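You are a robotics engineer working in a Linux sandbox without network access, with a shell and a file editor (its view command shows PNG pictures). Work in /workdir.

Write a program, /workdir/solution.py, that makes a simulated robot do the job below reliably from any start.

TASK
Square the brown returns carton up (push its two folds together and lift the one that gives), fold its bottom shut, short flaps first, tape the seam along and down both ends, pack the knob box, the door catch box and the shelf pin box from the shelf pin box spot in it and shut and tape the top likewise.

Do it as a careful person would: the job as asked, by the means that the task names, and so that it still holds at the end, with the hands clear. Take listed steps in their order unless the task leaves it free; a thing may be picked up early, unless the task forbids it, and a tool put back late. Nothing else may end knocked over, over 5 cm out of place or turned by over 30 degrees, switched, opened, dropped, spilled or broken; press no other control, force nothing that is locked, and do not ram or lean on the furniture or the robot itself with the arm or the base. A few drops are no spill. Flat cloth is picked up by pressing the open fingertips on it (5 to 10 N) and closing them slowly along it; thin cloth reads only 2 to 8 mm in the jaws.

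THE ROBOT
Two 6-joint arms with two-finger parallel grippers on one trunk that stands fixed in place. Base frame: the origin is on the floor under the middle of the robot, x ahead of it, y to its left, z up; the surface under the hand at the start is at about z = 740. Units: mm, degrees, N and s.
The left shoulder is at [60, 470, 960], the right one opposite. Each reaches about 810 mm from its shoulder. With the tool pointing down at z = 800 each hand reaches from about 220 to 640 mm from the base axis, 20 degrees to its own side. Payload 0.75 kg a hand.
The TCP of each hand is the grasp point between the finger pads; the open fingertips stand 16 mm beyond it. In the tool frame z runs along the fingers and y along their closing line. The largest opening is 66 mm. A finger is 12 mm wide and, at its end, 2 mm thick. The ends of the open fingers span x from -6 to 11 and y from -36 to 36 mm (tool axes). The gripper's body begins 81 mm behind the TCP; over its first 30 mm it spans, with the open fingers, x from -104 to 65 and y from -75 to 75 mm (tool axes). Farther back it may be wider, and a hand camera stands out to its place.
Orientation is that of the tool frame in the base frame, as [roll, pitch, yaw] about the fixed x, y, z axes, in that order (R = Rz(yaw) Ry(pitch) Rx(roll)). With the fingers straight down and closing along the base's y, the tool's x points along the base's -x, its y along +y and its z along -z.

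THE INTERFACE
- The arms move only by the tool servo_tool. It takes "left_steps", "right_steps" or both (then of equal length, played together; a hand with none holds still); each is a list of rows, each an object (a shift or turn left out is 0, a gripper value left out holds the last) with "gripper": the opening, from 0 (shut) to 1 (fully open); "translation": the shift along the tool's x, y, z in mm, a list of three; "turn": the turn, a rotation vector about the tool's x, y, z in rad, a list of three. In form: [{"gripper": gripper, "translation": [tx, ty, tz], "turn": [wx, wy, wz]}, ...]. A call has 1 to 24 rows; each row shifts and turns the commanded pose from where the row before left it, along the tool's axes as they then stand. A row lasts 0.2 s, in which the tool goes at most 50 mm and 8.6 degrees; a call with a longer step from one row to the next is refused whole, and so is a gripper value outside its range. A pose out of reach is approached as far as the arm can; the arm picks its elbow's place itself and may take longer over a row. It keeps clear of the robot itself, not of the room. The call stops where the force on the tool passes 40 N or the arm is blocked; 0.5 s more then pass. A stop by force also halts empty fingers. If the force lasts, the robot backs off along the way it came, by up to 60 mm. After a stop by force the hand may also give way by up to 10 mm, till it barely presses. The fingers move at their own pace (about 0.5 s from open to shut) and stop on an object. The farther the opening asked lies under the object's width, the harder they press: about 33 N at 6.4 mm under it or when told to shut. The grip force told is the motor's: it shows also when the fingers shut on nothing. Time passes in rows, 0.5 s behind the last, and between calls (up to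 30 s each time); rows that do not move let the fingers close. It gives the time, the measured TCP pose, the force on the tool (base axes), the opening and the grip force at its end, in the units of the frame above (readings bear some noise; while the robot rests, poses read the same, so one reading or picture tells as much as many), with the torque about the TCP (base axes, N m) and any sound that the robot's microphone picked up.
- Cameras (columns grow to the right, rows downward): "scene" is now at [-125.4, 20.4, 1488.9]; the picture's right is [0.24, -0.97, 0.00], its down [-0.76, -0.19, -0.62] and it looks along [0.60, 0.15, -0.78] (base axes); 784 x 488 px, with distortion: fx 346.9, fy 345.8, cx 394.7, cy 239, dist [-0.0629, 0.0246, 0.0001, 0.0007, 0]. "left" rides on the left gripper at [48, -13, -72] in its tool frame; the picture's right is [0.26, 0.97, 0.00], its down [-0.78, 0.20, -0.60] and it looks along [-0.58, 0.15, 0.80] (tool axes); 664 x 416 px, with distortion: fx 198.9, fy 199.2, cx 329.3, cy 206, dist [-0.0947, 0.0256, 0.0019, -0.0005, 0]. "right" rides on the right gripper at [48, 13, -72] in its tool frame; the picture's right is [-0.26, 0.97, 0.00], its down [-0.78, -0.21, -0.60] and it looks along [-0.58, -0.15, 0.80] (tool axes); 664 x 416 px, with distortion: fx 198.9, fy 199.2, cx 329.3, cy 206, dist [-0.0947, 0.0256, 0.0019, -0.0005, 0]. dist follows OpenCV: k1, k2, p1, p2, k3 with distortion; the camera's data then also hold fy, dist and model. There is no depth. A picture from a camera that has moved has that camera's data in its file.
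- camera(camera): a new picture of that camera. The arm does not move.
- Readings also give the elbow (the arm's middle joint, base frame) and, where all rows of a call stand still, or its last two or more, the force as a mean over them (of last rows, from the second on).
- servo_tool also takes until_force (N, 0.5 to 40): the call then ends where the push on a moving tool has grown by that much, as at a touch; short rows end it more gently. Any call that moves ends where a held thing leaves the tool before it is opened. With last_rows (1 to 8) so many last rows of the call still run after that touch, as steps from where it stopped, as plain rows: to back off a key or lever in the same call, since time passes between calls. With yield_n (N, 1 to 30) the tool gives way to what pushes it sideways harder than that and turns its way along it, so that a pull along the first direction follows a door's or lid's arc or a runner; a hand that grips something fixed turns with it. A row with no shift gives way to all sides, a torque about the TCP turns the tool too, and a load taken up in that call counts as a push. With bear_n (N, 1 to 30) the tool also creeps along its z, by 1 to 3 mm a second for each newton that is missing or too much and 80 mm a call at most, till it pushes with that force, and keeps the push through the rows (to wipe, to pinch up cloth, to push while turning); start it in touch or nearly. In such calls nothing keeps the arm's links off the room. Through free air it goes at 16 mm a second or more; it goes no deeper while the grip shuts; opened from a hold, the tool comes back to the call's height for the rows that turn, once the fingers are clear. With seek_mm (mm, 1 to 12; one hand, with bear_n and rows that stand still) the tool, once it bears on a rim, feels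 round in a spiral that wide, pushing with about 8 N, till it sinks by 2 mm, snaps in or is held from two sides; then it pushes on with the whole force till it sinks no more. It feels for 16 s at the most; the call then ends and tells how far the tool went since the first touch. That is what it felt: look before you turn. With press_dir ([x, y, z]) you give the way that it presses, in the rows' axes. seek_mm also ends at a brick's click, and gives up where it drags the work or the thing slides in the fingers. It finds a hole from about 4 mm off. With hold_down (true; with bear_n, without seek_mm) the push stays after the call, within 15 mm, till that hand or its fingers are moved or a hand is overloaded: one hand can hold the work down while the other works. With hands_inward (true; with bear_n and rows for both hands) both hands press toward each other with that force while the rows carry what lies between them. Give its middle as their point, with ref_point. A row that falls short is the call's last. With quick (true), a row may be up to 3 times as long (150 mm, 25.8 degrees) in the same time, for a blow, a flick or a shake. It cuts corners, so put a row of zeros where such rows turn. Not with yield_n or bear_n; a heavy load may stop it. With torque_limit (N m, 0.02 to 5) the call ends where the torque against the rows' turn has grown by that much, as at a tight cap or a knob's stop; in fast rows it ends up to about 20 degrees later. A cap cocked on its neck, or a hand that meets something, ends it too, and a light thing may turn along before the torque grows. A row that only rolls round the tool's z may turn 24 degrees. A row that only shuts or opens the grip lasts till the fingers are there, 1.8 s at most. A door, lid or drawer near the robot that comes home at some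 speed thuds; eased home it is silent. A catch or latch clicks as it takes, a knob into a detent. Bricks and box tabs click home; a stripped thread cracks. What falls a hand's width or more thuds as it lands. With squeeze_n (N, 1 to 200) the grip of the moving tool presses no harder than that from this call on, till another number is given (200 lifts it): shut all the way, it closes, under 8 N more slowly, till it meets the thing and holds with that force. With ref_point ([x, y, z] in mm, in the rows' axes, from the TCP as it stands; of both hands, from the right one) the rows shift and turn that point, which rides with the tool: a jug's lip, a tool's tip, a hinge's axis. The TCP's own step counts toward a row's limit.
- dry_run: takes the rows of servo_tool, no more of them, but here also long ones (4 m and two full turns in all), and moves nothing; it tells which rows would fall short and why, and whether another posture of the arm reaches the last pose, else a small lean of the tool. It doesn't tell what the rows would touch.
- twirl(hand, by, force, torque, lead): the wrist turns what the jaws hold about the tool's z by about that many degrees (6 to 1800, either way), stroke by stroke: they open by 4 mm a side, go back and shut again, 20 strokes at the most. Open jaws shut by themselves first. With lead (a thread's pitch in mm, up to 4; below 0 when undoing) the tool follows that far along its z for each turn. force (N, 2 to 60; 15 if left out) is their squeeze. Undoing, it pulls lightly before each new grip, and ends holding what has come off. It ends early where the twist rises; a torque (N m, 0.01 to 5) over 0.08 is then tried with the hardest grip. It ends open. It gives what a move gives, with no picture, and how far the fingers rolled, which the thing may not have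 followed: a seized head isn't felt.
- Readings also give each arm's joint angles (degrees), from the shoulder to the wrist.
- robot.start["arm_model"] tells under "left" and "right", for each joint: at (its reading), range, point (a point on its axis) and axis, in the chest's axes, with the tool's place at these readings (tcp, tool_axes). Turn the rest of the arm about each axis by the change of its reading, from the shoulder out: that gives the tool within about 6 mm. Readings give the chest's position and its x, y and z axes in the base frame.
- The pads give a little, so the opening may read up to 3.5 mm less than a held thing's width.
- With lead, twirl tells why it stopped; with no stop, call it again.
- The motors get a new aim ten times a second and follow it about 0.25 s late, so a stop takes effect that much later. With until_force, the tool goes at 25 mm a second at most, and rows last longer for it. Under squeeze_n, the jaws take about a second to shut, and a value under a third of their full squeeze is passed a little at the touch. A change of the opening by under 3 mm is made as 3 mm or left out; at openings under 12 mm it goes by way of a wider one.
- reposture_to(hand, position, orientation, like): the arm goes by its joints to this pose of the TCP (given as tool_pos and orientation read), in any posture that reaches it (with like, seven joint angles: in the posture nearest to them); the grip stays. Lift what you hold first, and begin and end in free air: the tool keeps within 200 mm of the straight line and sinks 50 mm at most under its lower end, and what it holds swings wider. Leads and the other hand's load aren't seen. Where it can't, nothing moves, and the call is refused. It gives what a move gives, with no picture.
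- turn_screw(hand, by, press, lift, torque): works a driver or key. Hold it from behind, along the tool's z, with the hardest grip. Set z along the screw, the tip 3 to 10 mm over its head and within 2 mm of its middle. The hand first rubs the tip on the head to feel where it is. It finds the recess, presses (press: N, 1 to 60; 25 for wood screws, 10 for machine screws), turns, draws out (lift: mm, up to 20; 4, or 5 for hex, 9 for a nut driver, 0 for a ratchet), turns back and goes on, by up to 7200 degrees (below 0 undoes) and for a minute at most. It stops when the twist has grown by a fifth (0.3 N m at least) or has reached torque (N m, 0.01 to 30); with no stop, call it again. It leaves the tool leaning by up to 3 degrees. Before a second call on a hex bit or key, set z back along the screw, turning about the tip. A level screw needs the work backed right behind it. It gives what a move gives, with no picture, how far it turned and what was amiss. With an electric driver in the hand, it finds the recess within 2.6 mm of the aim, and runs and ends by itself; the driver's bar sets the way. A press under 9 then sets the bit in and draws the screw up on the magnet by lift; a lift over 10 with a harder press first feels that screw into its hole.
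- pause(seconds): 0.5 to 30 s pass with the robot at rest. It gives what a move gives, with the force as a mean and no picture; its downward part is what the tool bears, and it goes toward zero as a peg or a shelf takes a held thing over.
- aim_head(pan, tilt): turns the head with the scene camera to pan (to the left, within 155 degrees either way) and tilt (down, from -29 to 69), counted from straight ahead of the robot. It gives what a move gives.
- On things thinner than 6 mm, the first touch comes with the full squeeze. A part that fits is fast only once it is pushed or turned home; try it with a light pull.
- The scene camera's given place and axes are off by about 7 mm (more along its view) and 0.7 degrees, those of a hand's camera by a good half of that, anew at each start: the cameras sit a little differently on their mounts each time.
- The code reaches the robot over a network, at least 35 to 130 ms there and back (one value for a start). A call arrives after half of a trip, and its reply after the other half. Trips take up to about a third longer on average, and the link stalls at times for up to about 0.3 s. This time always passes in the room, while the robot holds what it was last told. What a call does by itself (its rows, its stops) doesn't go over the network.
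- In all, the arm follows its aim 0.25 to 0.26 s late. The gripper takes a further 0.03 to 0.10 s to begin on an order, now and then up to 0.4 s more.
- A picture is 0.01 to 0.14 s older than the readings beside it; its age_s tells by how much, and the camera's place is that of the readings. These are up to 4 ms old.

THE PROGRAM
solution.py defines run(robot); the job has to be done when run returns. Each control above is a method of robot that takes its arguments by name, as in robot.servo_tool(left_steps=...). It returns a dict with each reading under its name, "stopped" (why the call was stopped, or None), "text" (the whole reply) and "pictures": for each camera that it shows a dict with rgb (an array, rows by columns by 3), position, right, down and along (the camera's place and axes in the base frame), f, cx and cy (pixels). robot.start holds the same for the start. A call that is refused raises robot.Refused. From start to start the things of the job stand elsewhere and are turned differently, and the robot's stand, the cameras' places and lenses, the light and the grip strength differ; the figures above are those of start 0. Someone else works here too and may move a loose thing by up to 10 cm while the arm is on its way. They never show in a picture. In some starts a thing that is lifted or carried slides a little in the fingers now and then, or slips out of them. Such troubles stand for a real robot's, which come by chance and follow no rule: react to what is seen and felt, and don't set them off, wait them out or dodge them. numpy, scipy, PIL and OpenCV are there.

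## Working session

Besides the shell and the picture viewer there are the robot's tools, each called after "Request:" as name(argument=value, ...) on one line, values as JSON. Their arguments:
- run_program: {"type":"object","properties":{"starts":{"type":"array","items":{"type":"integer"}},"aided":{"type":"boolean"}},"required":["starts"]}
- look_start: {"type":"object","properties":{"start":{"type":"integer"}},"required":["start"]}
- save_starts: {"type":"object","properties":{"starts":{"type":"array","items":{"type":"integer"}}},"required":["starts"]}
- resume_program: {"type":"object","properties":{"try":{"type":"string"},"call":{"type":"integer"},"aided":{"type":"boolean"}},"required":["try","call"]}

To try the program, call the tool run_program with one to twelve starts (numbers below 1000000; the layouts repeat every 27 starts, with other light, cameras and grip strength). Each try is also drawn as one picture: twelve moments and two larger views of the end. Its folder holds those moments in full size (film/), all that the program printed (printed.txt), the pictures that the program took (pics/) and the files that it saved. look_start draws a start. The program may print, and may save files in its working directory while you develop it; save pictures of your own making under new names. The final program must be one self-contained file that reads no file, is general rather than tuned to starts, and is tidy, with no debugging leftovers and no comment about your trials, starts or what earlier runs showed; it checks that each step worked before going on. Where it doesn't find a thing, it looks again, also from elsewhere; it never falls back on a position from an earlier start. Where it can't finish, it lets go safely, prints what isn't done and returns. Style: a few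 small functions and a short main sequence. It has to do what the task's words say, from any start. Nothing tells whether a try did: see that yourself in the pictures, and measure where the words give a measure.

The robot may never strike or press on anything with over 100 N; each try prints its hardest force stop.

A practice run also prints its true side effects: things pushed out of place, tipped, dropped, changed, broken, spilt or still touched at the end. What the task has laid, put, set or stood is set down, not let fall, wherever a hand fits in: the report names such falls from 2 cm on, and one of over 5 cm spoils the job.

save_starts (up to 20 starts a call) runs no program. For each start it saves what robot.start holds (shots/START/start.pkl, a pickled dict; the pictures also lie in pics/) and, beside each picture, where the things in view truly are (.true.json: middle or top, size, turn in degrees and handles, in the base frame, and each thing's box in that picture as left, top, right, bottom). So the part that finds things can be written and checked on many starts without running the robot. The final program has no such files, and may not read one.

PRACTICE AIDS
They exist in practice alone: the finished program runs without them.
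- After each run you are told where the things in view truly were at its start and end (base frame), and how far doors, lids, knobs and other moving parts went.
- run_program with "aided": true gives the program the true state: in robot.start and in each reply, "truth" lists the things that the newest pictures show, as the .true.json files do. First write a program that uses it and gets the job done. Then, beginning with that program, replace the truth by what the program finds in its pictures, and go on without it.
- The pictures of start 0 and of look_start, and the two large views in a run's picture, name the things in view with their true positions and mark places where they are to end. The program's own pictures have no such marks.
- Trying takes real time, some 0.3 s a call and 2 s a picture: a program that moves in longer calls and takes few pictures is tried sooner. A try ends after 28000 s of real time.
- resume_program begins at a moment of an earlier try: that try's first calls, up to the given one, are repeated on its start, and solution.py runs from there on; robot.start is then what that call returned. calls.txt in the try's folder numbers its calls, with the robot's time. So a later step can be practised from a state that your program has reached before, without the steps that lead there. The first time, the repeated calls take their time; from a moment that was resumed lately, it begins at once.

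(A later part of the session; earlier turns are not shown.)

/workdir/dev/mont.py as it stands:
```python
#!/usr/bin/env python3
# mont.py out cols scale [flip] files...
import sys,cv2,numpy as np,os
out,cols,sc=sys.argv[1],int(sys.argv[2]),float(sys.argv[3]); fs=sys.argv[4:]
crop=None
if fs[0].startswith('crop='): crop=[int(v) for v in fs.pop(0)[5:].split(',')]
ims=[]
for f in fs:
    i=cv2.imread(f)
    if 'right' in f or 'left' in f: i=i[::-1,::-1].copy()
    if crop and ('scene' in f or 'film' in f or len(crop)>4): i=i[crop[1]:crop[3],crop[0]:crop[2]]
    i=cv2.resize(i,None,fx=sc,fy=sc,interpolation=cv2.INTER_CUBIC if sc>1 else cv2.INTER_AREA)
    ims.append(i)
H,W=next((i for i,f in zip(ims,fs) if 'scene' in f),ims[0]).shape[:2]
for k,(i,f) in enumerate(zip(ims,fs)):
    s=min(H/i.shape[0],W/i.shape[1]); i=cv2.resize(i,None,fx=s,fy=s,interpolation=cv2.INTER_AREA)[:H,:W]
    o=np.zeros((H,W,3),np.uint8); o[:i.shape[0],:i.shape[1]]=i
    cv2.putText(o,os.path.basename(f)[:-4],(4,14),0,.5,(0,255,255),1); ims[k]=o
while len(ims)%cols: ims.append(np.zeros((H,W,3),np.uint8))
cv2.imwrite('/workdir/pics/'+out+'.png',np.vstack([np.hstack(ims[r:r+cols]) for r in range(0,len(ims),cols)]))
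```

```bash
cd /workdir/dev; cat rig.py; cat s25.py; cat mk.sh; cat last.sh
```

```text
import pickle, time
np.set_printoptions(precision=1, suppress=True, linewidth=220)
def say(*a):
    with open('dev.txt','a') as f: print(*a,file=f)

GIVE=vec(.38,.28,.18,.63,.3,2.5)
class Unreach(Exception): pass

class Arm:
    def __init__(s,hand,reply):
        s.hand=hand; s.q=read_joints(reply,hand); s.aim=read_pose(reply,hand); s.want=s.aim.copy()
        s.lag=np.zeros(6); s.bias=np.zeros(6); s.push=np.zeros(3); s.err=lambda q:np.zeros(6)
    def solve(s,T,q):
        c=postures(s.hand,T)
        if not c: raise Unreach(f'{s.hand} far {T[:3,3]}')
        c=min(c,key=lambda a:np.abs(a-q).sum())
        if room(c)<1 or np.abs(c-q).max()>100: raise Unreach(f'{s.hand} {T[:3,3]} {q} {c}')
        return c
    def row(s,T,push=None):
        if push is not None: s.push=push
        q=s.solve(T,s.q); _,P,A=chain(s.hand,q)
        give=GIVE*np.einsum('ij,ij->i',A,np.cross((apply(T,(0,0,12))-P)/1000,s.push))
        s.lag=np.clip(s.lag+(q-s.q)/.25,-1,1)
        aim=chain(s.hand,q-s.err(q)+PLAY*s.lag-vec(0,2.4,1.8,5,2.5,0)*levers(s.hand,q)-s.bias+give)[0]
        step=inv(s.aim)@aim; s.q,s.aim,s.want=q,aim,T
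        return {'translation':step[:3,3].tolist(),'turn':rotvec(step[:3,:3]).tolist()}

class Rig:
    def __init__(s, robot):
        s.gun=0; s.robot=robot; s.r=robot.start; s.log=[]; s.n=0
        s.arm={h:Arm(h,s.r) for h in HANDS}
        s.truth={}; s.note(s.r); s.pics=[]
    def note(s,r):
        s.fresh={t['name'].replace('brown returns ','').replace('carton ',''):t for t in r.get('truth') or []}
        s.truth.update(s.fresh)
        if 'red tape gun' in s.fresh: s.seen_at=s.at('right')
    def call(s,name,**k):
        r=getattr(s.robot,name)(**k); s.n+=1
        if 'left_tool_pos' in r: s.r=r
        s.note(r)
        s.log.append((name,k,{a:b for a,b in r.items() if a!='pictures'},{h:{k:v for k,v in a.__dict__.items() if k!='err'} for h,a in s.arm.items()}))
        return r
    def save(s): pickle.dump(s.log,open('log.pkl','wb')); pickle.dump(s.pics,open('pics.pkl','wb'))
    def pic(s,c,tag=''):
        p=s.call('camera',camera=c)['pictures'][c]
        name=f'p{s.n:03d}_{tag}_{c}.png'; cv2.imwrite(name,p['rgb'][:,:,::-1])
        p['joints']={h:read_joints(s.r,h) for h in HANDS}; p['camera']=c; p['head']=s.r['head pan, tilt']
        s.pics.append(dict({k:v for k,v in p.items() if k!='rgb'},file=name,truth=s.fresh,reply={k:v for k,v in s.r.items() if k!='pictures'}))
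        return p
    def at(s,h):
        q=read_joints(s.r,h); return chain(h,q+s.arm[h].err(q))[0]
    def jump(s,h,T,flip=0,tag='jump',push=0*Z):
        a=s.arm[h]; q=postures(h,T)[flip]; a.lag=np.sign(q-a.q); a.q=q; a.row(T,push)
        r=s.call('reposture_to',hand=h,position=a.aim[:3,3].tolist(),orientation=Rotation.from_matrix(a.aim[:3,:3]).as_euler('xyz',degrees=True).tolist(),like=np.insert(q,2,0).tolist())
        s.report([h],tag)
    def go(s, speed=150, spin=28, grip=None, tag='', settle=0, push={}, **k):
        paths={h:k.pop(h) for h in HANDS if h in k}
        paths={h:(p if isinstance(p,list) else [p]) for h,p in paths.items()}
        seq={h:[s.arm[h].want] for h in paths}
        for i in range(max(map(len,paths.values()))):
            tg={h:(p[i] if i<len(p) and p[i] is not None else seq[h][-1]) for h,p in paths.items()}
            n=max(1,*[int(np.ceil(max(np.divide(gap(seq[h][-1],tg[h]),(speed*.2,spin*.2)))-1e-6)) for h in paths])
            for h in paths: seq[h]+=[between(seq[h][-1],tg[h],j/n) for j in range(1,n+1)]
        F={h:list(np.linspace(s.arm[h].push,push.get(h,s.arm[h].push),len(q))) for h,q in seq.items()}
        seq={h:list(zip(q[1:]+q[-1:]*settle,F[h][1:]+F[h][-1:]*settle)) for h,q in seq.items()}
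        N=len(next(iter(seq.values())))
        for a in range(0,N,24):
            args={}
            for h in paths:
                rows=[s.arm[h].row(*T) for T in seq[h][a:a+24]]
                g=grip.get(h) if isinstance(grip,dict) else grip
                if g is not None: rows[0]['gripper']=g
                args[h+'_steps']=rows
            big=any(np.linalg.norm(w['translation'])>49 or np.linalg.norm(w['turn'])>.148 for rows in args.values() for w in rows)
            r=s.call('servo_tool',**args,**k,**({'quick':True} if big else {}))
            if r['stopped']: break
            if a+24<N: s.report([],tag)
        s.report(paths,tag)
        if r['stopped']:
            for h in paths:
                a=s.arm[h]; q=read_joints(r,h); a.aim=chain(h,q-vec(0,2.4,1.8,5,2.5,0)*levers(h,q))[0]; a.lag*=0; a.push=np.zeros(3); a.want=s.at(h); a.q=a.solve(a.want,read_joints(r,h))
        return r
    def report(s,hs,tag=''):
        r=s.r
        for h in hs:
            T=s.at(h); W=s.arm[h].want
            say(f"#{s.n} t{r['t']} {tag} {h[0]} p{T[:3,3].round().astype(int)} e{T[:3,3]-W[:3,3]} a{np.degrees(rotvec(T[:3,:3]@W[:3,:3].T))} F{np.round(r.get(h+'_mean force',r[h+'_wrist_force'])).astype(int)} g{r[h+'_grip_width']} q{read_joints(r,h).round().astype(int)} L{load(h,read_joints(r,h)):.1f}")
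        known=('stops so far','stopped','text','t','truth','pictures')
        ex={a:b for a,b in r.items() if not a.startswith(('left_','right_','chest','head pan','left joints allow','right joints allow')) and a not in known}
        if r['stopped'] or ex: say('    !!',s.n,(r['stopped'] or '')[:110],{a:b for a,b in ex.items() if not a.startswith('stopped')})
    def state(s,tag=''):
        f=s.fresh; out=[]
        for k in ('inside','left wall','right wall','back wall')+(('red tape gun',) if s.gun else ()):
            if k in f: t=f[k]; out.append(f"{k[:5]}{np.array(t.get('centre',t.get('top'))).astype(int).tolist()} {t.get('now',(t.get('yaw'),t.get('tilt')))} {t.get('handles','')}")
        out+=[''.join(w[0] for w in k.split()[:2])+f"={t['now']:.0f}" for k,t in sorted(f.items(),key=lambda a:a[0].split()[::-1]) if 'flap' in k]
        out+=[str(t) for k,t in f.items() if 'tape' in k and 'gun' not in k]
        say('   T',tag,' '.join(out))
    def resume(s,run,n):
        import glob
        L=pickle.load(open(glob.glob(f'/workdir/runs/{run}*')[0]+'/log.pkl','rb'))
        for h in HANDS: s.arm[h].__dict__.update(L[n-1][3][h])
        s.n=n; s.log=L[:n]
        if L[n-1][2]['stopped']: say('resumed at a stop')

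def run(robot):
    g=Rig(robot)
    try: main(g)
    except Exception:
        import traceback; say(traceback.format_exc()); print('EXC')
    g.save()

def cal25(g):
    g.arm['left'].err=lambda q:vec(0,-.16,-.05,-.17,-1.15,3.15); g.arm['right'].err=lambda q:vec(0,-.13,0,1.52,1.5,-.37)
    for h,a in g.arm.items(): a.q=a.q+a.err(a.q); a.want=g.at(h)
def snap(g,tag,*cams):
    for c in cams: g.pic(c,tag)
    g.pic('scene',tag); g.state(tag)
def tip(p,R,y=0): return pose(np.asarray(p,float)-R@vec(2,y,16),R)
def W(g,h,d=(0,0,0)): return shifted(g.arm[h].want,d)
def folds(g):
    b,l=g.truth['back wall'],g.truth['left wall']
    return 2*np.array(l['centre'])-l['pivot'],np.array(b['pivot'])
def theta(g): return 180-g.truth['back wall']['now']
def campose(g,h,eye,target,up):
    p=g.robot.start['pictures'][h] if 0 else None
    s=side(h); C=pose((48,-13*s,-72),Rotation.from_matrix(np.column_stack([(.26*s,.97,0),(-.78,.205*s,-.6),(-.58,.15*s,.8)])).as_matrix())
    return pose(eye,axes(np.subtract(target,eye),up))@inv(C)
ROLLER=vec(141,-50,0)
GRASP=tip((-45,-17,-7),rot(Z,180)@DOWN)
def gun_at(p,s,psi):
    x=np.cos(np.radians(psi))*s-np.sin(np.radians(psi))*Z; z=np.cross(Z,s)
    R=np.column_stack([x,np.cross(z,x),z]); return pose(np.asarray(p,float)-R@ROLLER,R)
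def jpath(h,q0,q1,step=5):
    n=int(np.abs(q1-q0).max()/step)+1
    return [chain(h,q)[0] for q in np.linspace(q0,q1,n+1)[1:]]
def take_gun(g):
    t=g.truth['red tape gun']; G=pose(t['centre'],rot(Z,t['yaw']))@pose((1,2.5,0)); T=G@GRASP
    g.go(right=[shifted(T,70*Z),T],speed=80,grip=1)
    g.go(right=T,grip=0,settle=4,squeeze_n=200)
    P=G@pose((141,-62,-29))
    g.go(right=[P@pose(axes=rot(X,a))@inv(P)@T for a in range(5,56,5)],spin=20,push={'right':2.5*Z},tag='rolled'); inhand(g)
    g.go(right=W(g,'right',(0,0,200)),speed=100); inhand(g)
def inhand(g):
    t=g.truth['red tape gun']; T=GRASP@inv(g.at('right')); say('   inhand',apply(T,t['centre']),apply(T,t['handles'][0])-(-93.5,-17,0))
def wallpose(h,p,n,y,tilt):
    """fingertips at p, pointing along n tilted down about the fingertip line y"""
    R=axes(n,y); return tip(p,R@rot(Y,tilt))
def carton(g):
    """frame: x toward the left wall, z toward the top flaps, origin mid-walls"""
    t=g.truth; c=lambda k:np.array(t[k]['centre'])
    l,r=c('left wall'),c('right wall')
    w=np.array(t['left wall']['axis']); w=w*np.sign(w@(np.array(t['left top flap']['pivot'])-l))
    u=unit(l-r); w=unit(w-(w@u)*u)
    if abs(w[2])>.98: w=Z*np.sign(w[2]); u=unit(u*(1,1,0))
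    return pose((l+r)/2,np.column_stack([u,np.cross(w,u),w]))
def clamp(C,out=0,f=0,w=0):
    u,v,ww=C[:3,:3].T; d={}
    for h in HANDS:
        s=side(h); R=axes(-s*u,-s*v)
        d[h]=tip(apply(C,(s*(122+out),0,w)),R@rot(Y,20*max(ww[2],0)*np.sign(-R[:,0]@ww)))
    return dict(d,push={h:-side(h)*f*u for h in HANDS})
def paths(L): return {h:[d[h] for d in L] for h in HANDS if h in L[0]}
def flaptip(h,H,out,a,r,lean,off=3):
    """H hinge, out: outward horizontal, a: fold angle"""
    c,s=np.cos(np.radians(a)),np.sin(np.radians(a)); y=np.cross(Z,out)
    return tip(H+r*(c*Z-s*out)+off*(c*out+s*Z),axes(-Z,y)@rot(Y,lean))
def seen(g,C): return C if type(g.robot).__name__=='Fake' else carton(g)
def load(h,q):
    T,P,A=chain(h,q); m=.79*.75*(P[2]-P[0])+.74*(.38*P[2]+.62*P[4]-P[0])+.96*(P[4]+125*T[:3,2]-P[0])
    return 9.81e-3*A[1]@np.cross(m,-Z)
def leaning(d,lean): return axes(-Z,np.cross(Z,d))@rot(Y,lean)
def onflap(H,out,a,r,R,off=3):
    c,s=np.cos(np.radians(a)),np.sin(np.radians(a))
    return tip(H+r*(c*Z-s*out)+off*(c*out+s*Z),R)
def jq(g,h,*q,**k): g.jump(h,chain(h,q)[0],int(q[4]<0),**k)
def stepper(g,cams=('left',)):
    C=carton(g); s,v=C[:3,:2].T; top=C[:3,3]+53*Z
    def step(tag,a,z,psi,fs,fz,pic=1,lat=0,yaw=0,speed=40,**k):
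        FIX=np.eye(4) if type(g.robot).__name__=='Fake' else pose(np.clip(-apply(GRASP@inv(g.seen_at),g.truth['red tape gun']['handles'][0])+(-93.5,-17,0),-12,12))
        r=g.go(right=gun_at(top+a*s+z*Z+lat*v,rot(Z,yaw)@s,psi)@FIX@GRASP,speed=speed,push={'right':fs*s+fz*Z},tag=tag,**k)
        if pic: snap(g,tag,*cams)
        if r['stopped']: raise Exception('stop')
        return r.get('heard')
    return step
def JP(h,*Q):
    Q=[np.array(q,float) for q in Q]; out=[]
    for a,b in zip(Q,Q[1:]): out+=[chain(h,b)[0]] if a[4]*b[4]<0 else jpath(h,a,b)
    return out
def put_gun(g,G):
    T=G@GRASP; P=G@pose((141,-62,-29)); R=[P@pose(axes=rot(X,a))@inv(P)@T for a in range(55,-1,-5)]
    up=postures('right',shifted(R[0],200*Z))[0]
    g.go(right=JP('right',g.arm['right'].q,(50,-10,100,0,-20,-10),(-10,-5,100,0,-20,100),(-10,-5,100,0,-3.5,100),(-10,-5,100,0,3.5,100),(-10,-5,100,0,20,100),(-10,0,100,60,20,120),(-25,10,90,75,70,130),up),spin=38,speed=220,tag='back'); inhand(g)
    g.go(right=shifted(R[0],5*Z),speed=100); g.go(right=R[1:],spin=20,push={'right':0*Z}); g.go(right=T,grip=1,settle=3); g.go(right=shifted(T,200*Z)); snap(g,'put')
#!/bin/bash
cd /workdir/dev; cat "$@" > ../solution.py; python3 -m py_compile ../solution.py
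#!/bin/bash
# last.sh cols scale crop pattern : show log of newest run, build montage
d=$(ls -d /workdir/runs/*/ | tail -1); cd $d; echo $d
[ -n "$1" ] && /workdir/dev/mont.py m $1 $2 crop=$3 ${@:4}
cut -c1-${W:-330} dev.txt | grep -v -E "${V:-^$}"
```

```bash
cd /workdir/dev; for f in e5.py e8.py e12.py e13.py e20.py e21.py e24.py; do echo "#### $f"; cat $f; done
```

```text
#### e5.py
def main(g):
    cal25(g)
    g.call('aim_head',pan=-5,tilt=48)
    g.jump('left',pose((350,200,950),DOWN)); g.jump('right',pose((400,-330,950),DOWN))
    for n,x in (('knob box',290),('door catch box',385),('shelf pin box',480)):
        t=g.truth[n]; yaw=(t['yaw']+130)%180-130; R=rot(Z,yaw)@DOWN; c=vec(*t['centre'][:2],750)
        g.go(left=[tip(c+(0,0,80),R)],grip=1); g.go(left=tip(c,R),speed=80)
        g.go(left=W(g,'left'),grip=0,squeeze_n=14,settle=3)
        g.go(left=tip(c+(0,0,70),R),settle=3,tag=n)
        R=rot(Z,-90)@DOWN
        g.go(left=[tip((x,355,820),R),tip((x,355,751),R)]); g.go(left=W(g,'left'),grip=1); g.go(left=W(g,'left',(0,0,80)))
    A=lambda y,z: tip((410,y,z),rot(X,-25)@DOWN); B=lambda y,z: tip((410,y,z),rot(X,10)@DOWN)
    g.go(left=A(-30,800),right=B(-350,800),grip=0,squeeze_n=200)
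    g.go(left=A(-30,744),right=B(-350,744),speed=50,settle=2); snap(g,'press')
    g.go(left=shifted(A(170,744),(-30,0,0)),right=shifted(B(-150,744),(-30,0,0)),speed=80,settle=2); snap(g,'drag')
    g.go(left=W(g,'left',(0,0,60)),right=W(g,'right',(0,0,60))); snap(g,'up')
#### e8.py
def main(g):
    cal25(g); g.resume('008',32); snap(g,'s')
    a,b=folds(g)
    L=lambda y,z=743.5,t=30: tip((a[0],a[1]+y,z),rot(X,-t)@DOWN,-2)
    Rr=lambda y,z=749,t=25: tip((b[0],b[1]+y,z),rot(X,t)@DOWN,2)
    g.jump('left',L(10,800)); g.jump('right',Rr(-10,800))
    g.go(left=L(10),right=Rr(-10),speed=60)
    def sq(f,up=0): return {'left':vec(0,-f,f*up),'right':vec(0,f,-f*up)}
    g.go(left=L(0),right=Rr(0),speed=30)
    g.go(left=L(-1),right=Rr(1),speed=2,push=sq(7),tag='f7')
    g.go(left=L(-1),right=Rr(2,780),speed=40,push=sq(8,.07),tag='lift'); g.state()
    for f in (11,14,17,20,23,26):
        g.go(left=[L(-1)]*2,right=[Rr(2,780)]*2,push=sq(f,.08),tag=f'f{f}'); say(theta(g))
        if theta(g)>5: break
    for th,f in ((20,10),(30,6),(45,4),(60,4),(75,3),(90,3)):
        c,s=np.cos(np.radians(th)),np.sin(np.radians(th)); dy=-90*(1-c)
        g.go(left=L(dy,744,30+15*(1-c)),right=Rr(dy+170*(1-c),744+170*s,25+15*(1-c)),push=sq(f,170*s/(240+170*c)),speed=60,tag=f'th{th}'); snap(g,f'th{th}')
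    g.go(left=W(g,'left',(0,25,20)),right=W(g,'right',(0,-50,30)),push=sq(0),speed=60); snap(g,'rel')
    g.call('pause',seconds=5); snap(g,'rel5')
#### e12.py
def main(g):
    cal25(g); g.resume('015',53); snap(g,'s')
    def arc(th,t=20,rad=8,tan=0,out=0):
        c,s=np.cos(np.radians(th)),np.sin(np.radians(th))
        return dict(right=tip((385.5,By-(170+out)*c,744+(170+out)*s),rot(X,t)@DOWN,2),push={'right':rad*vec(0,c,-s)+tan*vec(0,s,c)})
    By=-119
    g.go(**arc(90,tan=1),tag='rad')
    g.go(left=[W(g,'left',(0,25,20)),W(g,'left',(0,200,130))],push={'left':vec(0,0,0)}); snap(g,'one')
    for th,rad in ((100,7),(110,5),(120,3),(130,2),(140,1.5),(145,1.5)):
        g.go(**arc(th,rad=rad,tan=1),speed=40,tag=f'{th}'); g.state()
    g.call('pause',seconds=10); snap(g,'top')
    P=np.array(g.truth['back wall']['pivot']); th=theta(g); By=P[1]+170*np.cos(np.radians(th))
    for t in np.arange(th,80,-10):
        g.go(**arc(t,rad=0,out=0 if t>115 else 6),speed=40,tag='back'); say(t,theta(g))
    g.go(**arc(70,rad=0,out=40)); snap(g,'rest'); g.call('pause',seconds=20); snap(g,'rest2')
#### e13.py
def main(g):
    cal25(g); g.resume('025',75); snap(g,'s')
    C=pose(carton(g)[:3,3],np.column_stack([Y,Z,X])); say(C)
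    c=clamp(C,40)
    for h in HANDS: g.jump(h,shifted(c[h],100*Z))
    g.go(**c,grip=1); g.go(**clamp(C,0),speed=40); g.go(**clamp(C,0,9),settle=2); snap(g,'clamp')
    at=lambda z,a,x=C[0,3]: pose((x,0,z),rot(Y,a)@C[:3,:3])
    for z,a in ((880,5),(915,30),(915,60),(895,90),(877,90)):
        g.go(**clamp(at(z,a),0,9),speed=80,tag='turn'); say(g.truth['left wall']['centre'],g.truth['left wall']['axis'])
    snap(g,'turned'); assert abs(g.truth['left wall']['axis'][2])>.95
    g.go(**clamp(at(877,90),25),speed=40); snap(g,'free')
    C=carton(g); H={h:np.array(g.truth[h+' bottom flap']['pivot']) for h in HANDS}
    F=lambda a,r,lean,off=3:{h:flaptip(h,H[h],side(h)*C[:3,0],a,r,lean,off) for h in HANDS}
    g.go(**F(0,65,60,35),grip=0); snap(g,'pre')
    g.go(**paths([F(0,65,60,8),F(20,60,50),F(40,55,35),F(60,50,20)]),speed=50); snap(g,'f60')
    for a,r in ((80,45),(100,42),(120,40),(135,40),(150,40)):
        g.go(**F(a,r,8),speed=30); snap(g,f'f{a}')
        if g.truth['left bottom flap']['now']<a-25: break
    g.call('pause',seconds=12)
    g.go(**paths([F(120,40,8),F(90,40,8),F(90,40,8,130)]),speed=60); snap(g,'rel')
#### e20.py
SIG=140; GOAL=(395,-78)
def main(g):
    cal25(g); g.resume('027',107); snap(g,'s')
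    C=carton(g); f=g.truth['front bottom flap']; ax=np.array(f['axis']); ax*=np.sign(ax[1]); yaw=np.degrees(np.arctan2(ax[1],ax[0])); say(yaw)
    T=tip(np.array(f['pivot'])+58*Z,axes(-Z,np.cross(ax,Z))@rot(Y,12))
    g.go(left=W(g,'left',(-30,200,0)),right=shifted(T,45*Z),grip={'right':.6},spin=40)
    g.go(right=T,speed=60); g.go(right=T,grip=0,settle=4,squeeze_n=200)
    P=pose(C[:3,3]); goal=vec(*GOAL,C[2,3])
    g.go(right=[pose(P[:3,3]+k*(goal-P[:3,3]),rot(Z,k*(SIG-yaw)))@inv(P)@T for k in np.linspace(0,1,20)[1:]],tag='yaw')
    g.go(right=W(g,'right'),grip=.6,settle=3); g.go(right=W(g,'right',(0,0,40))); snap(g,'yawed')
    C=seen(g,pose(goal,rot(Z,SIG-yaw)@C[:3,:3])); s,v=C[:3,:2].T; H={h:C[:3,3]+51*Z+85*side(h)*v for h in HANDS}
    R={'left':leaning(v+1.1*s,40),'right':leaning(v,-35)}
    F=lambda a,off=5,r=58:{h:onflap(H[h],side(h)*v,a,r,R[h],off) for h in HANDS}
    g.go(right=W(g,'right',(-20,-60,0)))
    for h,T in F(0,40).items(): g.jump(h,shifted(T,20*Z))
    g.go(**F(0,30),grip=0)
    g.go(**paths([F(a) for a in range(0,91,10)]),speed=60)
    g.go(**F(90),push={h:-6*Z for h in HANDS},settle=2); g.call('pause',seconds=15)
    g.go(**paths([F(a) for a in range(80,29,-10)]),push={h:0*Z for h in HANDS},speed=60); snap(g,'rel')
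    g.go(left=W(g,'left',(0,60,80)),right=W(g,'right',(80,-200,30)))
    C=seen(g,C); s=C[:3,0]; top=C[:3,3]+58*Z
    L=lambda z: tip(top+40*s+z*Z,leaning(-s,-35))
    g.jump('left',L(90)); g.go(left=L(70),grip=1,settle=2); g.go(left=L(0),speed=40); g.go(left=L(0),push={'left':-14*Z},settle=3); snap(g,'hold')
    g.gun=1; C=seen(g,C); s,v=C[:3,:2].T; top=C[:3,3]+53*Z
    t=g.truth['red tape gun']; G=pose(t['centre'],rot(Z,t['yaw']))
    g.jump('right',shifted(G@GRASP,200*Z))
    take_gun(g)
    for q in ((-25,10,90,75,70,130),(-10,0,100,60,15,120),(-5,5,100,-55,-35,70)): jq(g,'right',*q,push=2.5*Z); g.pic('scene','j'); inhand(g)
    T=lambda a,z,psi: gun_at(top+a*s+z*Z,s,psi)@GRASP
    g.go(right=T(-165,40,60),tag='over'); snap(g,'over','left','right'); inhand(g)
#### e21.py
def main(g):
    cal25(g); g.resume('034',139); g.gun=1; g.call('aim_head',pan=-5,tilt=46); snap(g,'s')
    C=carton(g); s,v=C[:3,:2].T; top=C[:3,3]+53*Z
    T=lambda a,z,psi: gun_at(top+a*s+z*Z,s,psi)@FIX@GRASP
    Q=[g.arm['right'].q,vec(-10,-5,100,0,20,100),vec(-10,-5,100,0,3.5,100)]; Q2=[vec(-10,-5,100,0,-3.5,100),vec(-10,-5,100,0,-20,100)]
    FIX=np.eye(4); Q2.append(postures('right',T(-165,40,60))[1])
    J=lambda Q:sum([jpath('right',a,b) for a,b in zip(Q,Q[1:])],[])
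    g.go(right=J(Q)+[chain('right',Q2[0])[0]]+J(Q2),spin=38,tag='over'); snap(g,'over','left','right'); inhand(g)
    def step(tag,a,z,psi,fs,fz,pic=1,**k):
        nonlocal FIX
        if type(g.robot).__name__!='Fake': FIX=pose(-apply(GRASP@inv(g.at('right')),g.truth['red tape gun']['handles'][0])+(-93.5,-17,0))
        r=g.go(right=T(a,z,psi),speed=40,push={'right':fs*s+fz*Z},tag=tag,**k)
        if pic: snap(g,tag,'left'); inhand(g)
        if r['stopped']: raise Exception('stop')
    step('off',-152,-58,45,0,4,0)
    step('press',-136,-58,45,7,4,settle=2)
    step('up',-136,0,48,7,5)
    step('edge',-131,16,75,3,4,0)
    step('on',-105,13,95,3,0,0)
    step('top',-70,13,100,3,-1)
    g.go(left=W(g,'left'),push={'left':0*Z}); g.go(left=W(g,'left',25*s+50*Z),grip=0)
    L=tip(top+68*v+25*s+5*Z,leaning(-v-.45*s,-42))
    g.go(left=[W(g,'left',60*v),shifted(L,40*Z)],spin=35)
    g.go(left=L,speed=50); g.go(left=L,push={'left':-12*Z},settle=2); snap(g,'side')
#### e24.py
def main(g):
    cal25(g); g.resume('035',146); g.gun=1
    for l in g.log[-30:]: g.note(l[2])
    snap(g,'s'); step=stepper(g,()); C=carton(g); s,v=C[:3,:2].T; top=C[:3,3]+53*Z; c=C[:3,3]
    step('off',-152,-55,35,0,4,0)
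    step('press',-136,-55,35,11,4,0,settle=2)
    step('up',-136,5,35,11,6,0,speed=25)
    step('edge',-131,16,60,5,4,0)
    step('on',-105,13,95,3,-1,0)
    step('top',-70,13,100,3,-2,0)
    g.go(left=W(g,'left'),push={'left':0*Z}); g.go(left=W(g,'left',25*s+50*Z),grip=0)
    L=tip(top+68*v+25*s+5*Z,leaning(-v-.45*s,-42))
    g.go(left=[W(g,'left',60*v),shifted(L,40*Z)],spin=35)
    g.go(left=L,speed=50); g.go(left=L,push={'left':-16*Z},settle=2); snap(g,'side')
    step('a',40,13,112,3,-2,0)
    step('b',115,13,130,3,-2)
    step('c',134,10,150,0,0,0)
    step('d',136,-5,165,-9,1,0)
    step('e',136,-60,165,-10,0,speed=25)
    for psi in (150,140,130,120):
        if 'snap' in str(step(f'f{psi}',136+max(0,135-psi)*.4,-60,psi,-5,2,0)): break
    step('g',145,-60,psi,0,2,0)
    step('h',165,-60,psi,0,2.5,0)
    step('h',195,-60,psi,0,2.5,0)
    step('h',225,-60,psi,0,2.5)
    step('i',185,70,130,0,2.5,0,speed=100)
    g.go(left=W(g,'left'),push={'left':0*Z}); g.go(left=[W(g,'left',(0,0,50)),W(g,'left',(-50,300,100))],grip=1)
    put_gun(g,pose((420,-550,769),rot(Z,10))@pose((1,2.5,0)))
    g.jump('right',campose(g,'right',c-275*s+130*Z,c-124*s,-v)); snap(g,'far','right')
```

```bash
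cd /workdir/dev; cat dry.py off.py mont.py an3.py; ls ../runs | tail -12; ls ../shots/25 ../shots/25/pics; cat ../shots/25/pics/*scene.true.json | head -c 3500
```

```text
#!/usr/bin/env python3
# dry.py run call : play solution.py against a robot that only follows its commands
import sys,pickle,glob,os,copy
os.makedirs('/tmp/dry',exist_ok=True); os.chdir('/tmp/dry')
for f in glob.glob('*'): os.remove(f)
S={}; exec(compile(open('/workdir/solution.py').read(),'/workdir/solution.py','exec'),S); globals().update({k:v for k,v in S.items() if not k.startswith('__')})
L=pickle.load(open(glob.glob(f'/workdir/runs/{sys.argv[1]}*')[0]+'/log.pkl','rb'))
class Fake:
    class Refused(Exception): pass
    def __init__(s):
        n=int(sys.argv[2]); s.start=copy.deepcopy(next(l[2] for l in L[:n][::-1] if 'left_tool_pos' in l[2])); s.r=dict(s.start)
        tr={}
        for l in L[:n]: tr.update({t['name']:t for t in l[2].get('truth') or []})
        s.r['truth']=list(tr.values()); s.r['stopped']=None
        s.T={h:L[n-1][3][h]['aim'] for h in HANDS}; s.q={h:read_joints(s.r,h) for h in HANDS}
    def put(s,h,T,q):
        c=postures(h,T)
        if not c: print('aim out of reach',h,T[:3,3]); s.T[h]=T; return
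        s.T[h]=T; s.q[h]=q=min(c,key=lambda a:np.abs(a-q).sum()); s.r[h+'_joint angles']=np.insert(q+vec(0,2.4,1.8,5,2.5,0)*levers(h,q),2,0)
    def servo_tool(s,**k):
        for h in HANDS:
            for w in k.get(h+'_steps',[]): s.put(h,s.T[h]@pose(w.get('translation',(0,0,0)),turn(w.get('turn',(0,0,0)))),s.q[h])
        return dict(s.r)
    def reposture_to(s,hand,position,orientation,like):
        s.put(hand,pose(position,Rotation.from_euler('xyz',orientation,degrees=True).as_matrix()),np.delete(like,2)); return dict(s.r)
    def camera(s,camera): return dict(s.r,pictures={camera:dict(rgb=np.zeros((4,4,3),np.uint8))})
    def pause(s,**k): return dict(s.r)
    aim_head=pause
S['run'](Fake())
t=open('dev.txt').read().splitlines()
if len(sys.argv)>3:
    import re
    for l in t:
        if l.startswith('#'): print(re.sub(r' e\[.*\] g\S+| t\S+','',l,count=2))
if any('Traceback' in l for l in t): print('\n'.join([l for l in t if l.startswith('#')][-1:]+[l[:200] for l in t[t.index('Traceback (most recent call last):'):] if '^^' not in l][3:5]+t[-1:])); sys.exit(1)
print('dry ok')
import sys,os
for f in ('core.py','cam.py','rig.py'): exec(open('/workdir/dev/'+f).read())
def load(run):
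    import glob
    d=glob.glob(f'/workdir/runs/{run}*')[0]
    P=pickle.load(open(d+'/pics.pkl','rb'))
    for p in P:
        p['rgb']=cv2.imread(d+'/'+p['file'])[:,:,::-1].copy()
        if 'pose' not in p: p['pose']=told_pose(p)
    return P
def shot(s):
    p=pickle.load(open(f'/workdir/shots/{s}/start.pkl','rb'))['pictures']['scene']; p['pose']=told_pose(p); return p
def topview(p,z=740,xr=(100,1000),yr=(-900,650),mm=3,grid=100):
    xs=np.arange(xr[1],xr[0],-mm); ys=np.arange(yr[1],yr[0],-mm)
    G=np.stack([*np.meshgrid(xs,ys,indexing='ij'),np.full((len(xs),len(ys)),z)],-1)
    uv=project(p,G).astype(np.float32); im=cv2.remap(p['rgb'],uv[...,0],uv[...,1],cv2.INTER_CUBIC)[:,:,::-1].copy()
    if grid:
      for x in range(-1000,1100,grid):
        for y in range(-1000,1000,grid):
            cv2.circle(im,(int(round((yr[1]-y)/mm)),int(round((xr[1]-x)/mm))),2 if (x,y)==(400,0) else 1,(255,0,0),-1)
    return im
def sheet(ims,cols,name='m'):
    ims=list(ims)
    while len(ims)%cols: ims.append(0*ims[0])
    cv2.imwrite(f'/workdir/pics/{name}.png',np.vstack([np.hstack(ims[r:r+cols]) for r in range(0,len(ims),cols)]))
ERR25={'left':vec(0,-.16,-.05,-.17,-1.15,3.15),'right':vec(0,-.13,0,1.52,1.5,-.37)}
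def fix25(p):
    h=p['camera']
    if h in ERR25:
        q=p['joints'][h]; p['pose']=chain(h,q+ERR25[h])[0]@inv(chain(h,q)[0])@told_pose(p)
    return p
#!/usr/bin/env python3
# mont.py out cols scale [flip] files...
import sys,cv2,numpy as np,os
out,cols,sc=sys.argv[1],int(sys.argv[2]),float(sys.argv[3]); fs=sys.argv[4:]
crop=None
if fs[0].startswith('crop='): crop=[int(v) for v in fs.pop(0)[5:].split(',')]
ims=[]
for f in fs:
    i=cv2.imread(f)
    if 'right' in f or 'left' in f: i=i[::-1,::-1].copy()
    if crop and ('scene' in f or 'film' in f or len(crop)>4): i=i[crop[1]:crop[3],crop[0]:crop[2]]
    i=cv2.resize(i,None,fx=sc,fy=sc,interpolation=cv2.INTER_CUBIC if sc>1 else cv2.INTER_AREA)
    ims.append(i)
H,W=next((i for i,f in zip(ims,fs) if 'scene' in f),ims[0]).shape[:2]
for k,(i,f) in enumerate(zip(ims,fs)):
    s=min(H/i.shape[0],W/i.shape[1]); i=cv2.resize(i,None,fx=s,fy=s,interpolation=cv2.INTER_AREA)[:H,:W]
    o=np.zeros((H,W,3),np.uint8); o[:i.shape[0],:i.shape[1]]=i
    cv2.putText(o,os.path.basename(f)[:-4],(4,14),0,.5,(0,255,255),1); ims[k]=o
while len(ims)%cols: ims.append(np.zeros((H,W,3),np.uint8))
cv2.imwrite('/workdir/pics/'+out+'.png',np.vstack([np.hstack(ims[r:r+cols]) for r in range(0,len(ims),cols)]))
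from off import *
np.set_printoptions(precision=2)
def epi(C,M):
    i,j=M[:,0].astype(int),M[:,1].astype(int)
    a=np.einsum('nij,nj->ni',C[i,:3,:3],M[:,2:5]); b=np.einsum('nij,nj->ni',C[j,:3,:3],M[:,5:8]); t=C[j,:3,3]-C[i,:3,3]
    ta,tb=np.cross(t,a),np.cross(t,b)
    return 200*np.sum(ta*b,1)/np.sqrt(np.sum(ta*ta+tb*tb,1))
for run in ('006_start25','006_start3'):
  for h in HANDS:
    M,Q,mount=pickle.load(open(f'/tmp/ba_{run}_{h}.pkl','rb')); M=M[::max(1,len(M)//5000)]
    G=np.array([levers(h,q) for q in Q])
    def cams(x):
        m=mount@pose(x[6:9],turn(np.radians(x[9:12])))
        return np.array([chain(h,q+x[:6]+x[12:18]*g+x[18:24]*np.tanh(g/.01))[0]@m for q,g in zip(Q,G)])
    for name,sig in (('off',np.r_[[3]*6,[3]*3,[.3]*3,[1e-4]*12]),('flex',np.r_[[3]*6,[3]*3,[.3]*3,[10]*6,[1e-4]*6]),('back',np.r_[[3]*6,[3]*3,[.3]*3,[10]*6,[1]*6])):
        s=least_squares(lambda u:np.r_[epi(cams(u*sig),M),u*.5],np.zeros(24),loss='soft_l1',f_scale=.3,max_nfev=40)
        x=s.x*sig
        print(run,h,name,'%.3f -> %.3f'%(np.median(abs(epi(cams(0*x),M))),np.median(abs(epi(cams(x),M)))),x[:6],x[6:12],x[12:18],x[18:])
    D=np.array([np.r_[(c@inv(mount@pose(x[6:9],turn(np.radians(x[9:12])))))[:3,3]-chain(h,q)[0][:3,3],np.degrees(rotvec(c[:3,:3]@(chain(h,q)[0]@mount)[:3,:3].T))] for c,q in zip(cams(x),Q)])
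    print(D.mean(0),D.std(0))
027_start25
028_start25
029_start25
030_start25
031_start25
032_start25
033_start25
034_start25
035_start25
036_start25
037_start25
038_start25
../shots/25:
pics
start.pkl

../shots/25/pics:
000_left.json
000_left.png
000_left.true.json
000_right.json
000_right.png
000_right.true.json
000_scene.json
000_scene.png
000_scene.true.json
{"time_s": 0.0, "things": [{"name": "knob box", "centre": [308.0, 162.0, 759.0], "size": [85.0, 55.0, 38.0], "yaw": 34.0, "tilt": 0, "foot_top_z": [740.0, 778.0], "box": [284, 260, 331, 313]}, {"name": "brown returns carton inside", "top": [365.0, -105.0, 828.0], "size": [228.0, 158.0], "yaw": -90.0}, {"name": "door catch box", "centre": [406.0, 102.0, 755.0], "size": [100.0, 45.0, 30.0], "yaw": 98.0, "tilt": 0, "foot_top_z": [740.0, 770.0], "box": [316, 232, 366, 262]}, {"name": "shelf pin box", "centre": [520.0, 120.0, 757.0], "size": [70.0, 50.0, 34.0], "yaw": -81.0, "tilt": 0, "foot_top_z": [740.0, 774.0], "box": [320, 192, 353, 221]}, {"name": "brown returns carton back wall", "centre": [410.0, -275.0, 752.0], "moves": "turns", "axis": [-1.0, 0.0, 0.0], "pivot": [410.0, -395.0, 750.0], "now": 178.0, "shut_open": [90.0, 0.0], "box": [458, 227, 578, 266]}, {"name": "brown returns carton back bottom flap", "centre": [316.0, -275.0, 752.0], "handles": [[281.0, -314.0, 752.0]], "moves": "turns", "axis": [0.0, -1.0, 0.0], "pivot": [359.0, -275.0, 752.0], "now": 0.0, "shut_open": [90.0, 0.0], "box": [465, 265, 587, 303]}, {"name": "brown returns carton back top flap", "centre": [504.0, -275.0, 752.0], "handles": [[539.0, -275.0, 752.0]], "moves": "turns", "axis": [0.0, 1.0, 0.0], "pivot": [461.0, -275.0, 752.0], "now": 0.0, "shut_open": [90.0, 0.0], "box": [457, 199, 564, 228]}, {"name": "brown returns carton left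 wall", "centre": [410.0, -70.0, 749.0], "moves": "turns", "axis": [-1.0, 0.0, 0.0], "pivot": [410.0, -155.0, 750.0], "now": 2.0, "shut_open": [90.0, 0.0], "box": [381, 229, 464, 266]}, {"name": "brown returns carton front bottom flap", "centre": [316.0, -105.0, 742.0], "handles": [[281.0, -66.0, 742.0]], "moves": "turns", "axis": [0.0, 1.0, 0.0], "pivot": [359.0, -105.0, 742.0], "now": 0.0, "shut_open": [90.0, 0.0], "box": [383, 268, 501, 306]}, {"name": "brown returns carton front top flap", "centre": [504.0, -105.0, 742.0], "handles": [[539.0, -105.0, 742.0]], "moves": "turns", "axis": [0.0, -1.0, 0.0], "pivot": [461.0, -105.0, 742.0], "now": 0.0, "shut_open": [90.0, 0.0], "box": [455, 201, 460, 229]}, {"name": "brown returns carton left bottom flap", "centre": [320.0, -70.0, 749.0], "handles": [[285.0, -97.0, 750.0]], "moves": "turns", "axis": [0.0, -1.0, 0.03], "pivot": [363.0, -70.0, 749.0], "now": 0.0, "shut_open": [90.0, 0.0], "box": [383, 264, 466, 303]}, {"name": "brown returns carton left top flap", "centre": [500.0, -70.0, 749.0], "handles": [[535.0, -70.0, 749.0]], "moves": "turns", "axis": [0.0, 1.0, -0.03], "pivot": [457.0, -70.0, 749.0], "now": 0.0, "shut_open": [90.0, 0.0], "box": [383, 200, 458, 230]}, {"name": "red tape gun", "centre": [420.0, -550.0, 769.0], "size": [307.0, 125.0, 58.0], "yaw": 10.0, "tilt": 0, "foot_top_z": [740.0, 798.0], "handles": [[331.0, -583.0, 769.0]], "box": [601, 176, 697, 302]}, {"name": "carton leaflet", "centre": [780.0, -190.0, 873.0], "size": [420.0, 193.0, 265.0], "yaw": -90.0, "tilt": 0, "foot_top_z": [740.0, 1005.0], "box": [381, 32, 564, 162]}]}
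```

View /workdir/start0/pics/000_scene.png

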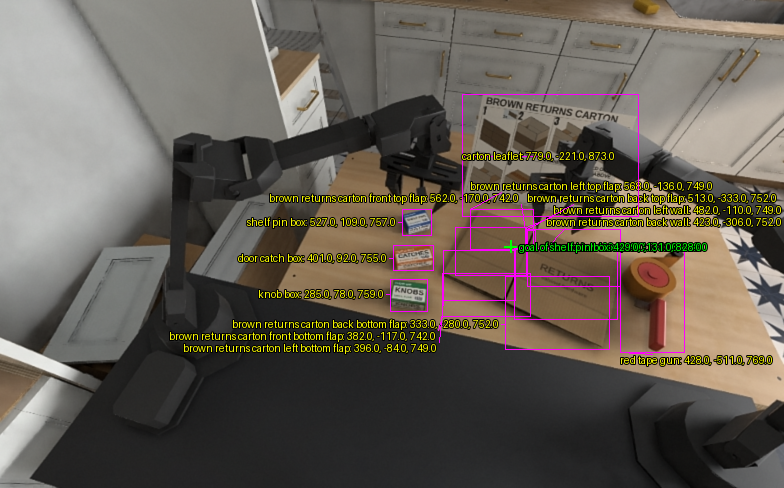

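```bash
cd /workdir; ls runs/038_start25 runs/038_start25/film runs/006_start25; cat dev/an2.py; cat dev/e4.py | head -40
```

```text
runs/006_start25:
calls.txt
dev.txt
film
film.png
log.pkl
p004__scene.png
p007__left.png
p008__right.png
p009__scene.png
p012__left.png
p013__right.png
p016__left.png
p017__right.png
p020__left.png
p021__right.png
p024__left.png
p025__right.png
p026__scene.png
p029__left.png
p030__right.png
p033__left.png
p034__right.png
p037__left.png
p038__right.png
p041__left.png
p042__right.png
p043__scene.png
p046__left.png
p047__right.png
p050__left.png
p051__right.png
p054__left.png
p055__right.png
p058__left.png
p059__right.png
p060__scene.png
p063__left.png
p064__right.png
p067__left.png
p068__right.png
p071__left.png
p072__right.png
p075__left.png
p076__right.png
p077__scene.png
p080__left.png
p081__right.png
p084__left.png
p085__right.png
p088__left.png
p089__right.png
p092__left.png
p093__right.png
p094__scene.png
p097__left.png
p098__right.png
p101__left.png
p102__right.png
p105__left.png
p106__right.png
pics
pics.pkl
printed.txt
solution.py

runs/038_start25:
calls.txt
dev.txt
film
film.png
log.pkl
p147_s_scene.png
p159_side_scene.png
p162_b_scene.png
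p166_e_scene.png
p175_h_scene.png
p187_put_scene.png
p189_far_right.png
p190_far_scene.png
pics
pics.pkl
printed.txt
solution.py

runs/038_start25/film:
00_239s.png
01_249s.png
02_249s.png
03_265s.png
04_275s.png
05_284s.png
06_303s.png
07_319s.png
08_337s.png
09_339s.png
10_342s.png
11_342s.png
from off import *
np.set_printoptions(precision=2)
for run in ('006_start25','006_start3'):
  for h in HANDS:
    P=[p for p in load(run) if p['camera']==h]
    gr=np.array([cv2.cvtColor(p['rgb'],cv2.COLOR_RGB2GRAY) for p in P])
    sat=np.array([p['rgb'][...,0].astype(int)-p['rgb'][...,2] for p in P])
    fing=(np.percentile(gr,75,axis=0)<75)
    mask=(cv2.dilate(fing.astype(np.uint8),np.ones((15,15)))==0).astype(np.uint8)
    cv2.imwrite(f'/workdir/pics/mask_{h}.png',np.hstack([gr.mean(0),mask*255]))
    sift=cv2.SIFT_create(1500,contrastThreshold=.015)
    F=[]
    for p,g in zip(P,gr):
        k,d=sift.detectAndCompute(g,mask); d=np.sqrt(d/d.sum(1,keepdims=True))
        px=np.array([a.pt for a in k]); F.append((sight(p,px),d,px))
    mount=inv(read_pose(P[0]['reply'],h))@P[0]['pose']
    M=[]
    for i in range(len(P)):
        for j in range(i):
            m=cv2.BFMatcher().knnMatch(F[i][1],F[j][1],k=2)
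            m=np.array([(a.queryIdx,a.trainIdx) for a,b in m if a.distance<.75*b.distance]).reshape(-1,2)
            if len(m)<15: continue
            m=m[np.linalg.norm(F[i][2][m[:,0]]-F[j][2][m[:,1]],axis=1)>4]
            if len(m)<15: continue
            a,b=F[i][0][m[:,0]],F[j][0][m[:,1]]
            E,ok=cv2.findEssentialMat(a[:,:2]/a[:,2:],b[:,:2]/b[:,2:],np.eye(3),cv2.RANSAC,.999,1.2/200)
            ok=ok.ravel()>0
            if ok.sum()>=15: M+= [(i,j,*u,*v,*w) for u,v,w in zip(a[ok],b[ok],m[ok])]
    M=np.array(M); print(run,h,len(M),np.mean([len(f[0]) for f in F]))
    Q=np.array([min(postures(h,p['pose']@inv(mount)),key=lambda q:abs(q-p['joints'][h]).sum()) for p in P])
    pickle.dump((M,Q,mount),open(f'/tmp/ba_{run}_{h}.pkl','wb'))
def main(g):
    cal25(g)
    g.call('aim_head',pan=-14,tilt=48)
    def L(y,tilt,z=742):   # closed tip at y
        R=rot(X,-tilt)@DOWN; return pose(vec(410,y,z)-R@vec(2,0,16),R)
    def Rr(y,z,tilt):
        R=rot(X,tilt)@DOWN; return pose(vec(410,y,z)-R@vec(2,-33,16),R)
    g.jump('left',L(35,0,850)); g.jump('right',Rr(-410,850,25))
    g.go(left=L(35,0,770),right=Rr(-410,770,25),grip={'left':0})
    g.go(left=L(33,0),right=Rr(-410,742,25),speed=50); snap(g,'down','left','right')
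    g.go(left=L(19,0),right=Rr(-391,742,25),speed=30); snap(g,'touch','right')
    def at(f):
        sh=-min(f,70)/70*90; c,s=np.cos(np.radians(f)),np.sin(np.radians(f))
        return L(19+sh,np.clip(f-40,0,35)),Rr(-225+sh-170*c+np.interp(f,[0,20,90],[4,8,-1]),743+170*s-np.interp(f,[0,30,90],[7,14,18]),np.interp(f,[0,50,90],[25,25,16]))
    prev=2
    for f in (10,25,45,70,85):
        P=[at(a) for a in np.linspace(prev,f,5)[1:]]; prev=f
        g.go(left=[p[0] for p in P],right=[p[1] for p in P],speed=60); snap(g,f'f{f}')
    g.go(left=shifted(g.arm['left'].want,(0,40,60))); snap(g,'loff')
    g.go(left=pose((350,200,950),DOWN))
    for f in (100,115):
        P=[at(a) for a in np.linspace(prev,f,5)[1:]]; prev=f
        g.go(right=[p[1] for p in P],speed=60); snap(g,f'f{f}')
    g.go(right=[shifted(at(a)[1],(0,0,6)) for a in np.linspace(115,60,8)],speed=60); snap(g,'back','left')
    g.call('pause',seconds=10); snap(g,'wait')
```

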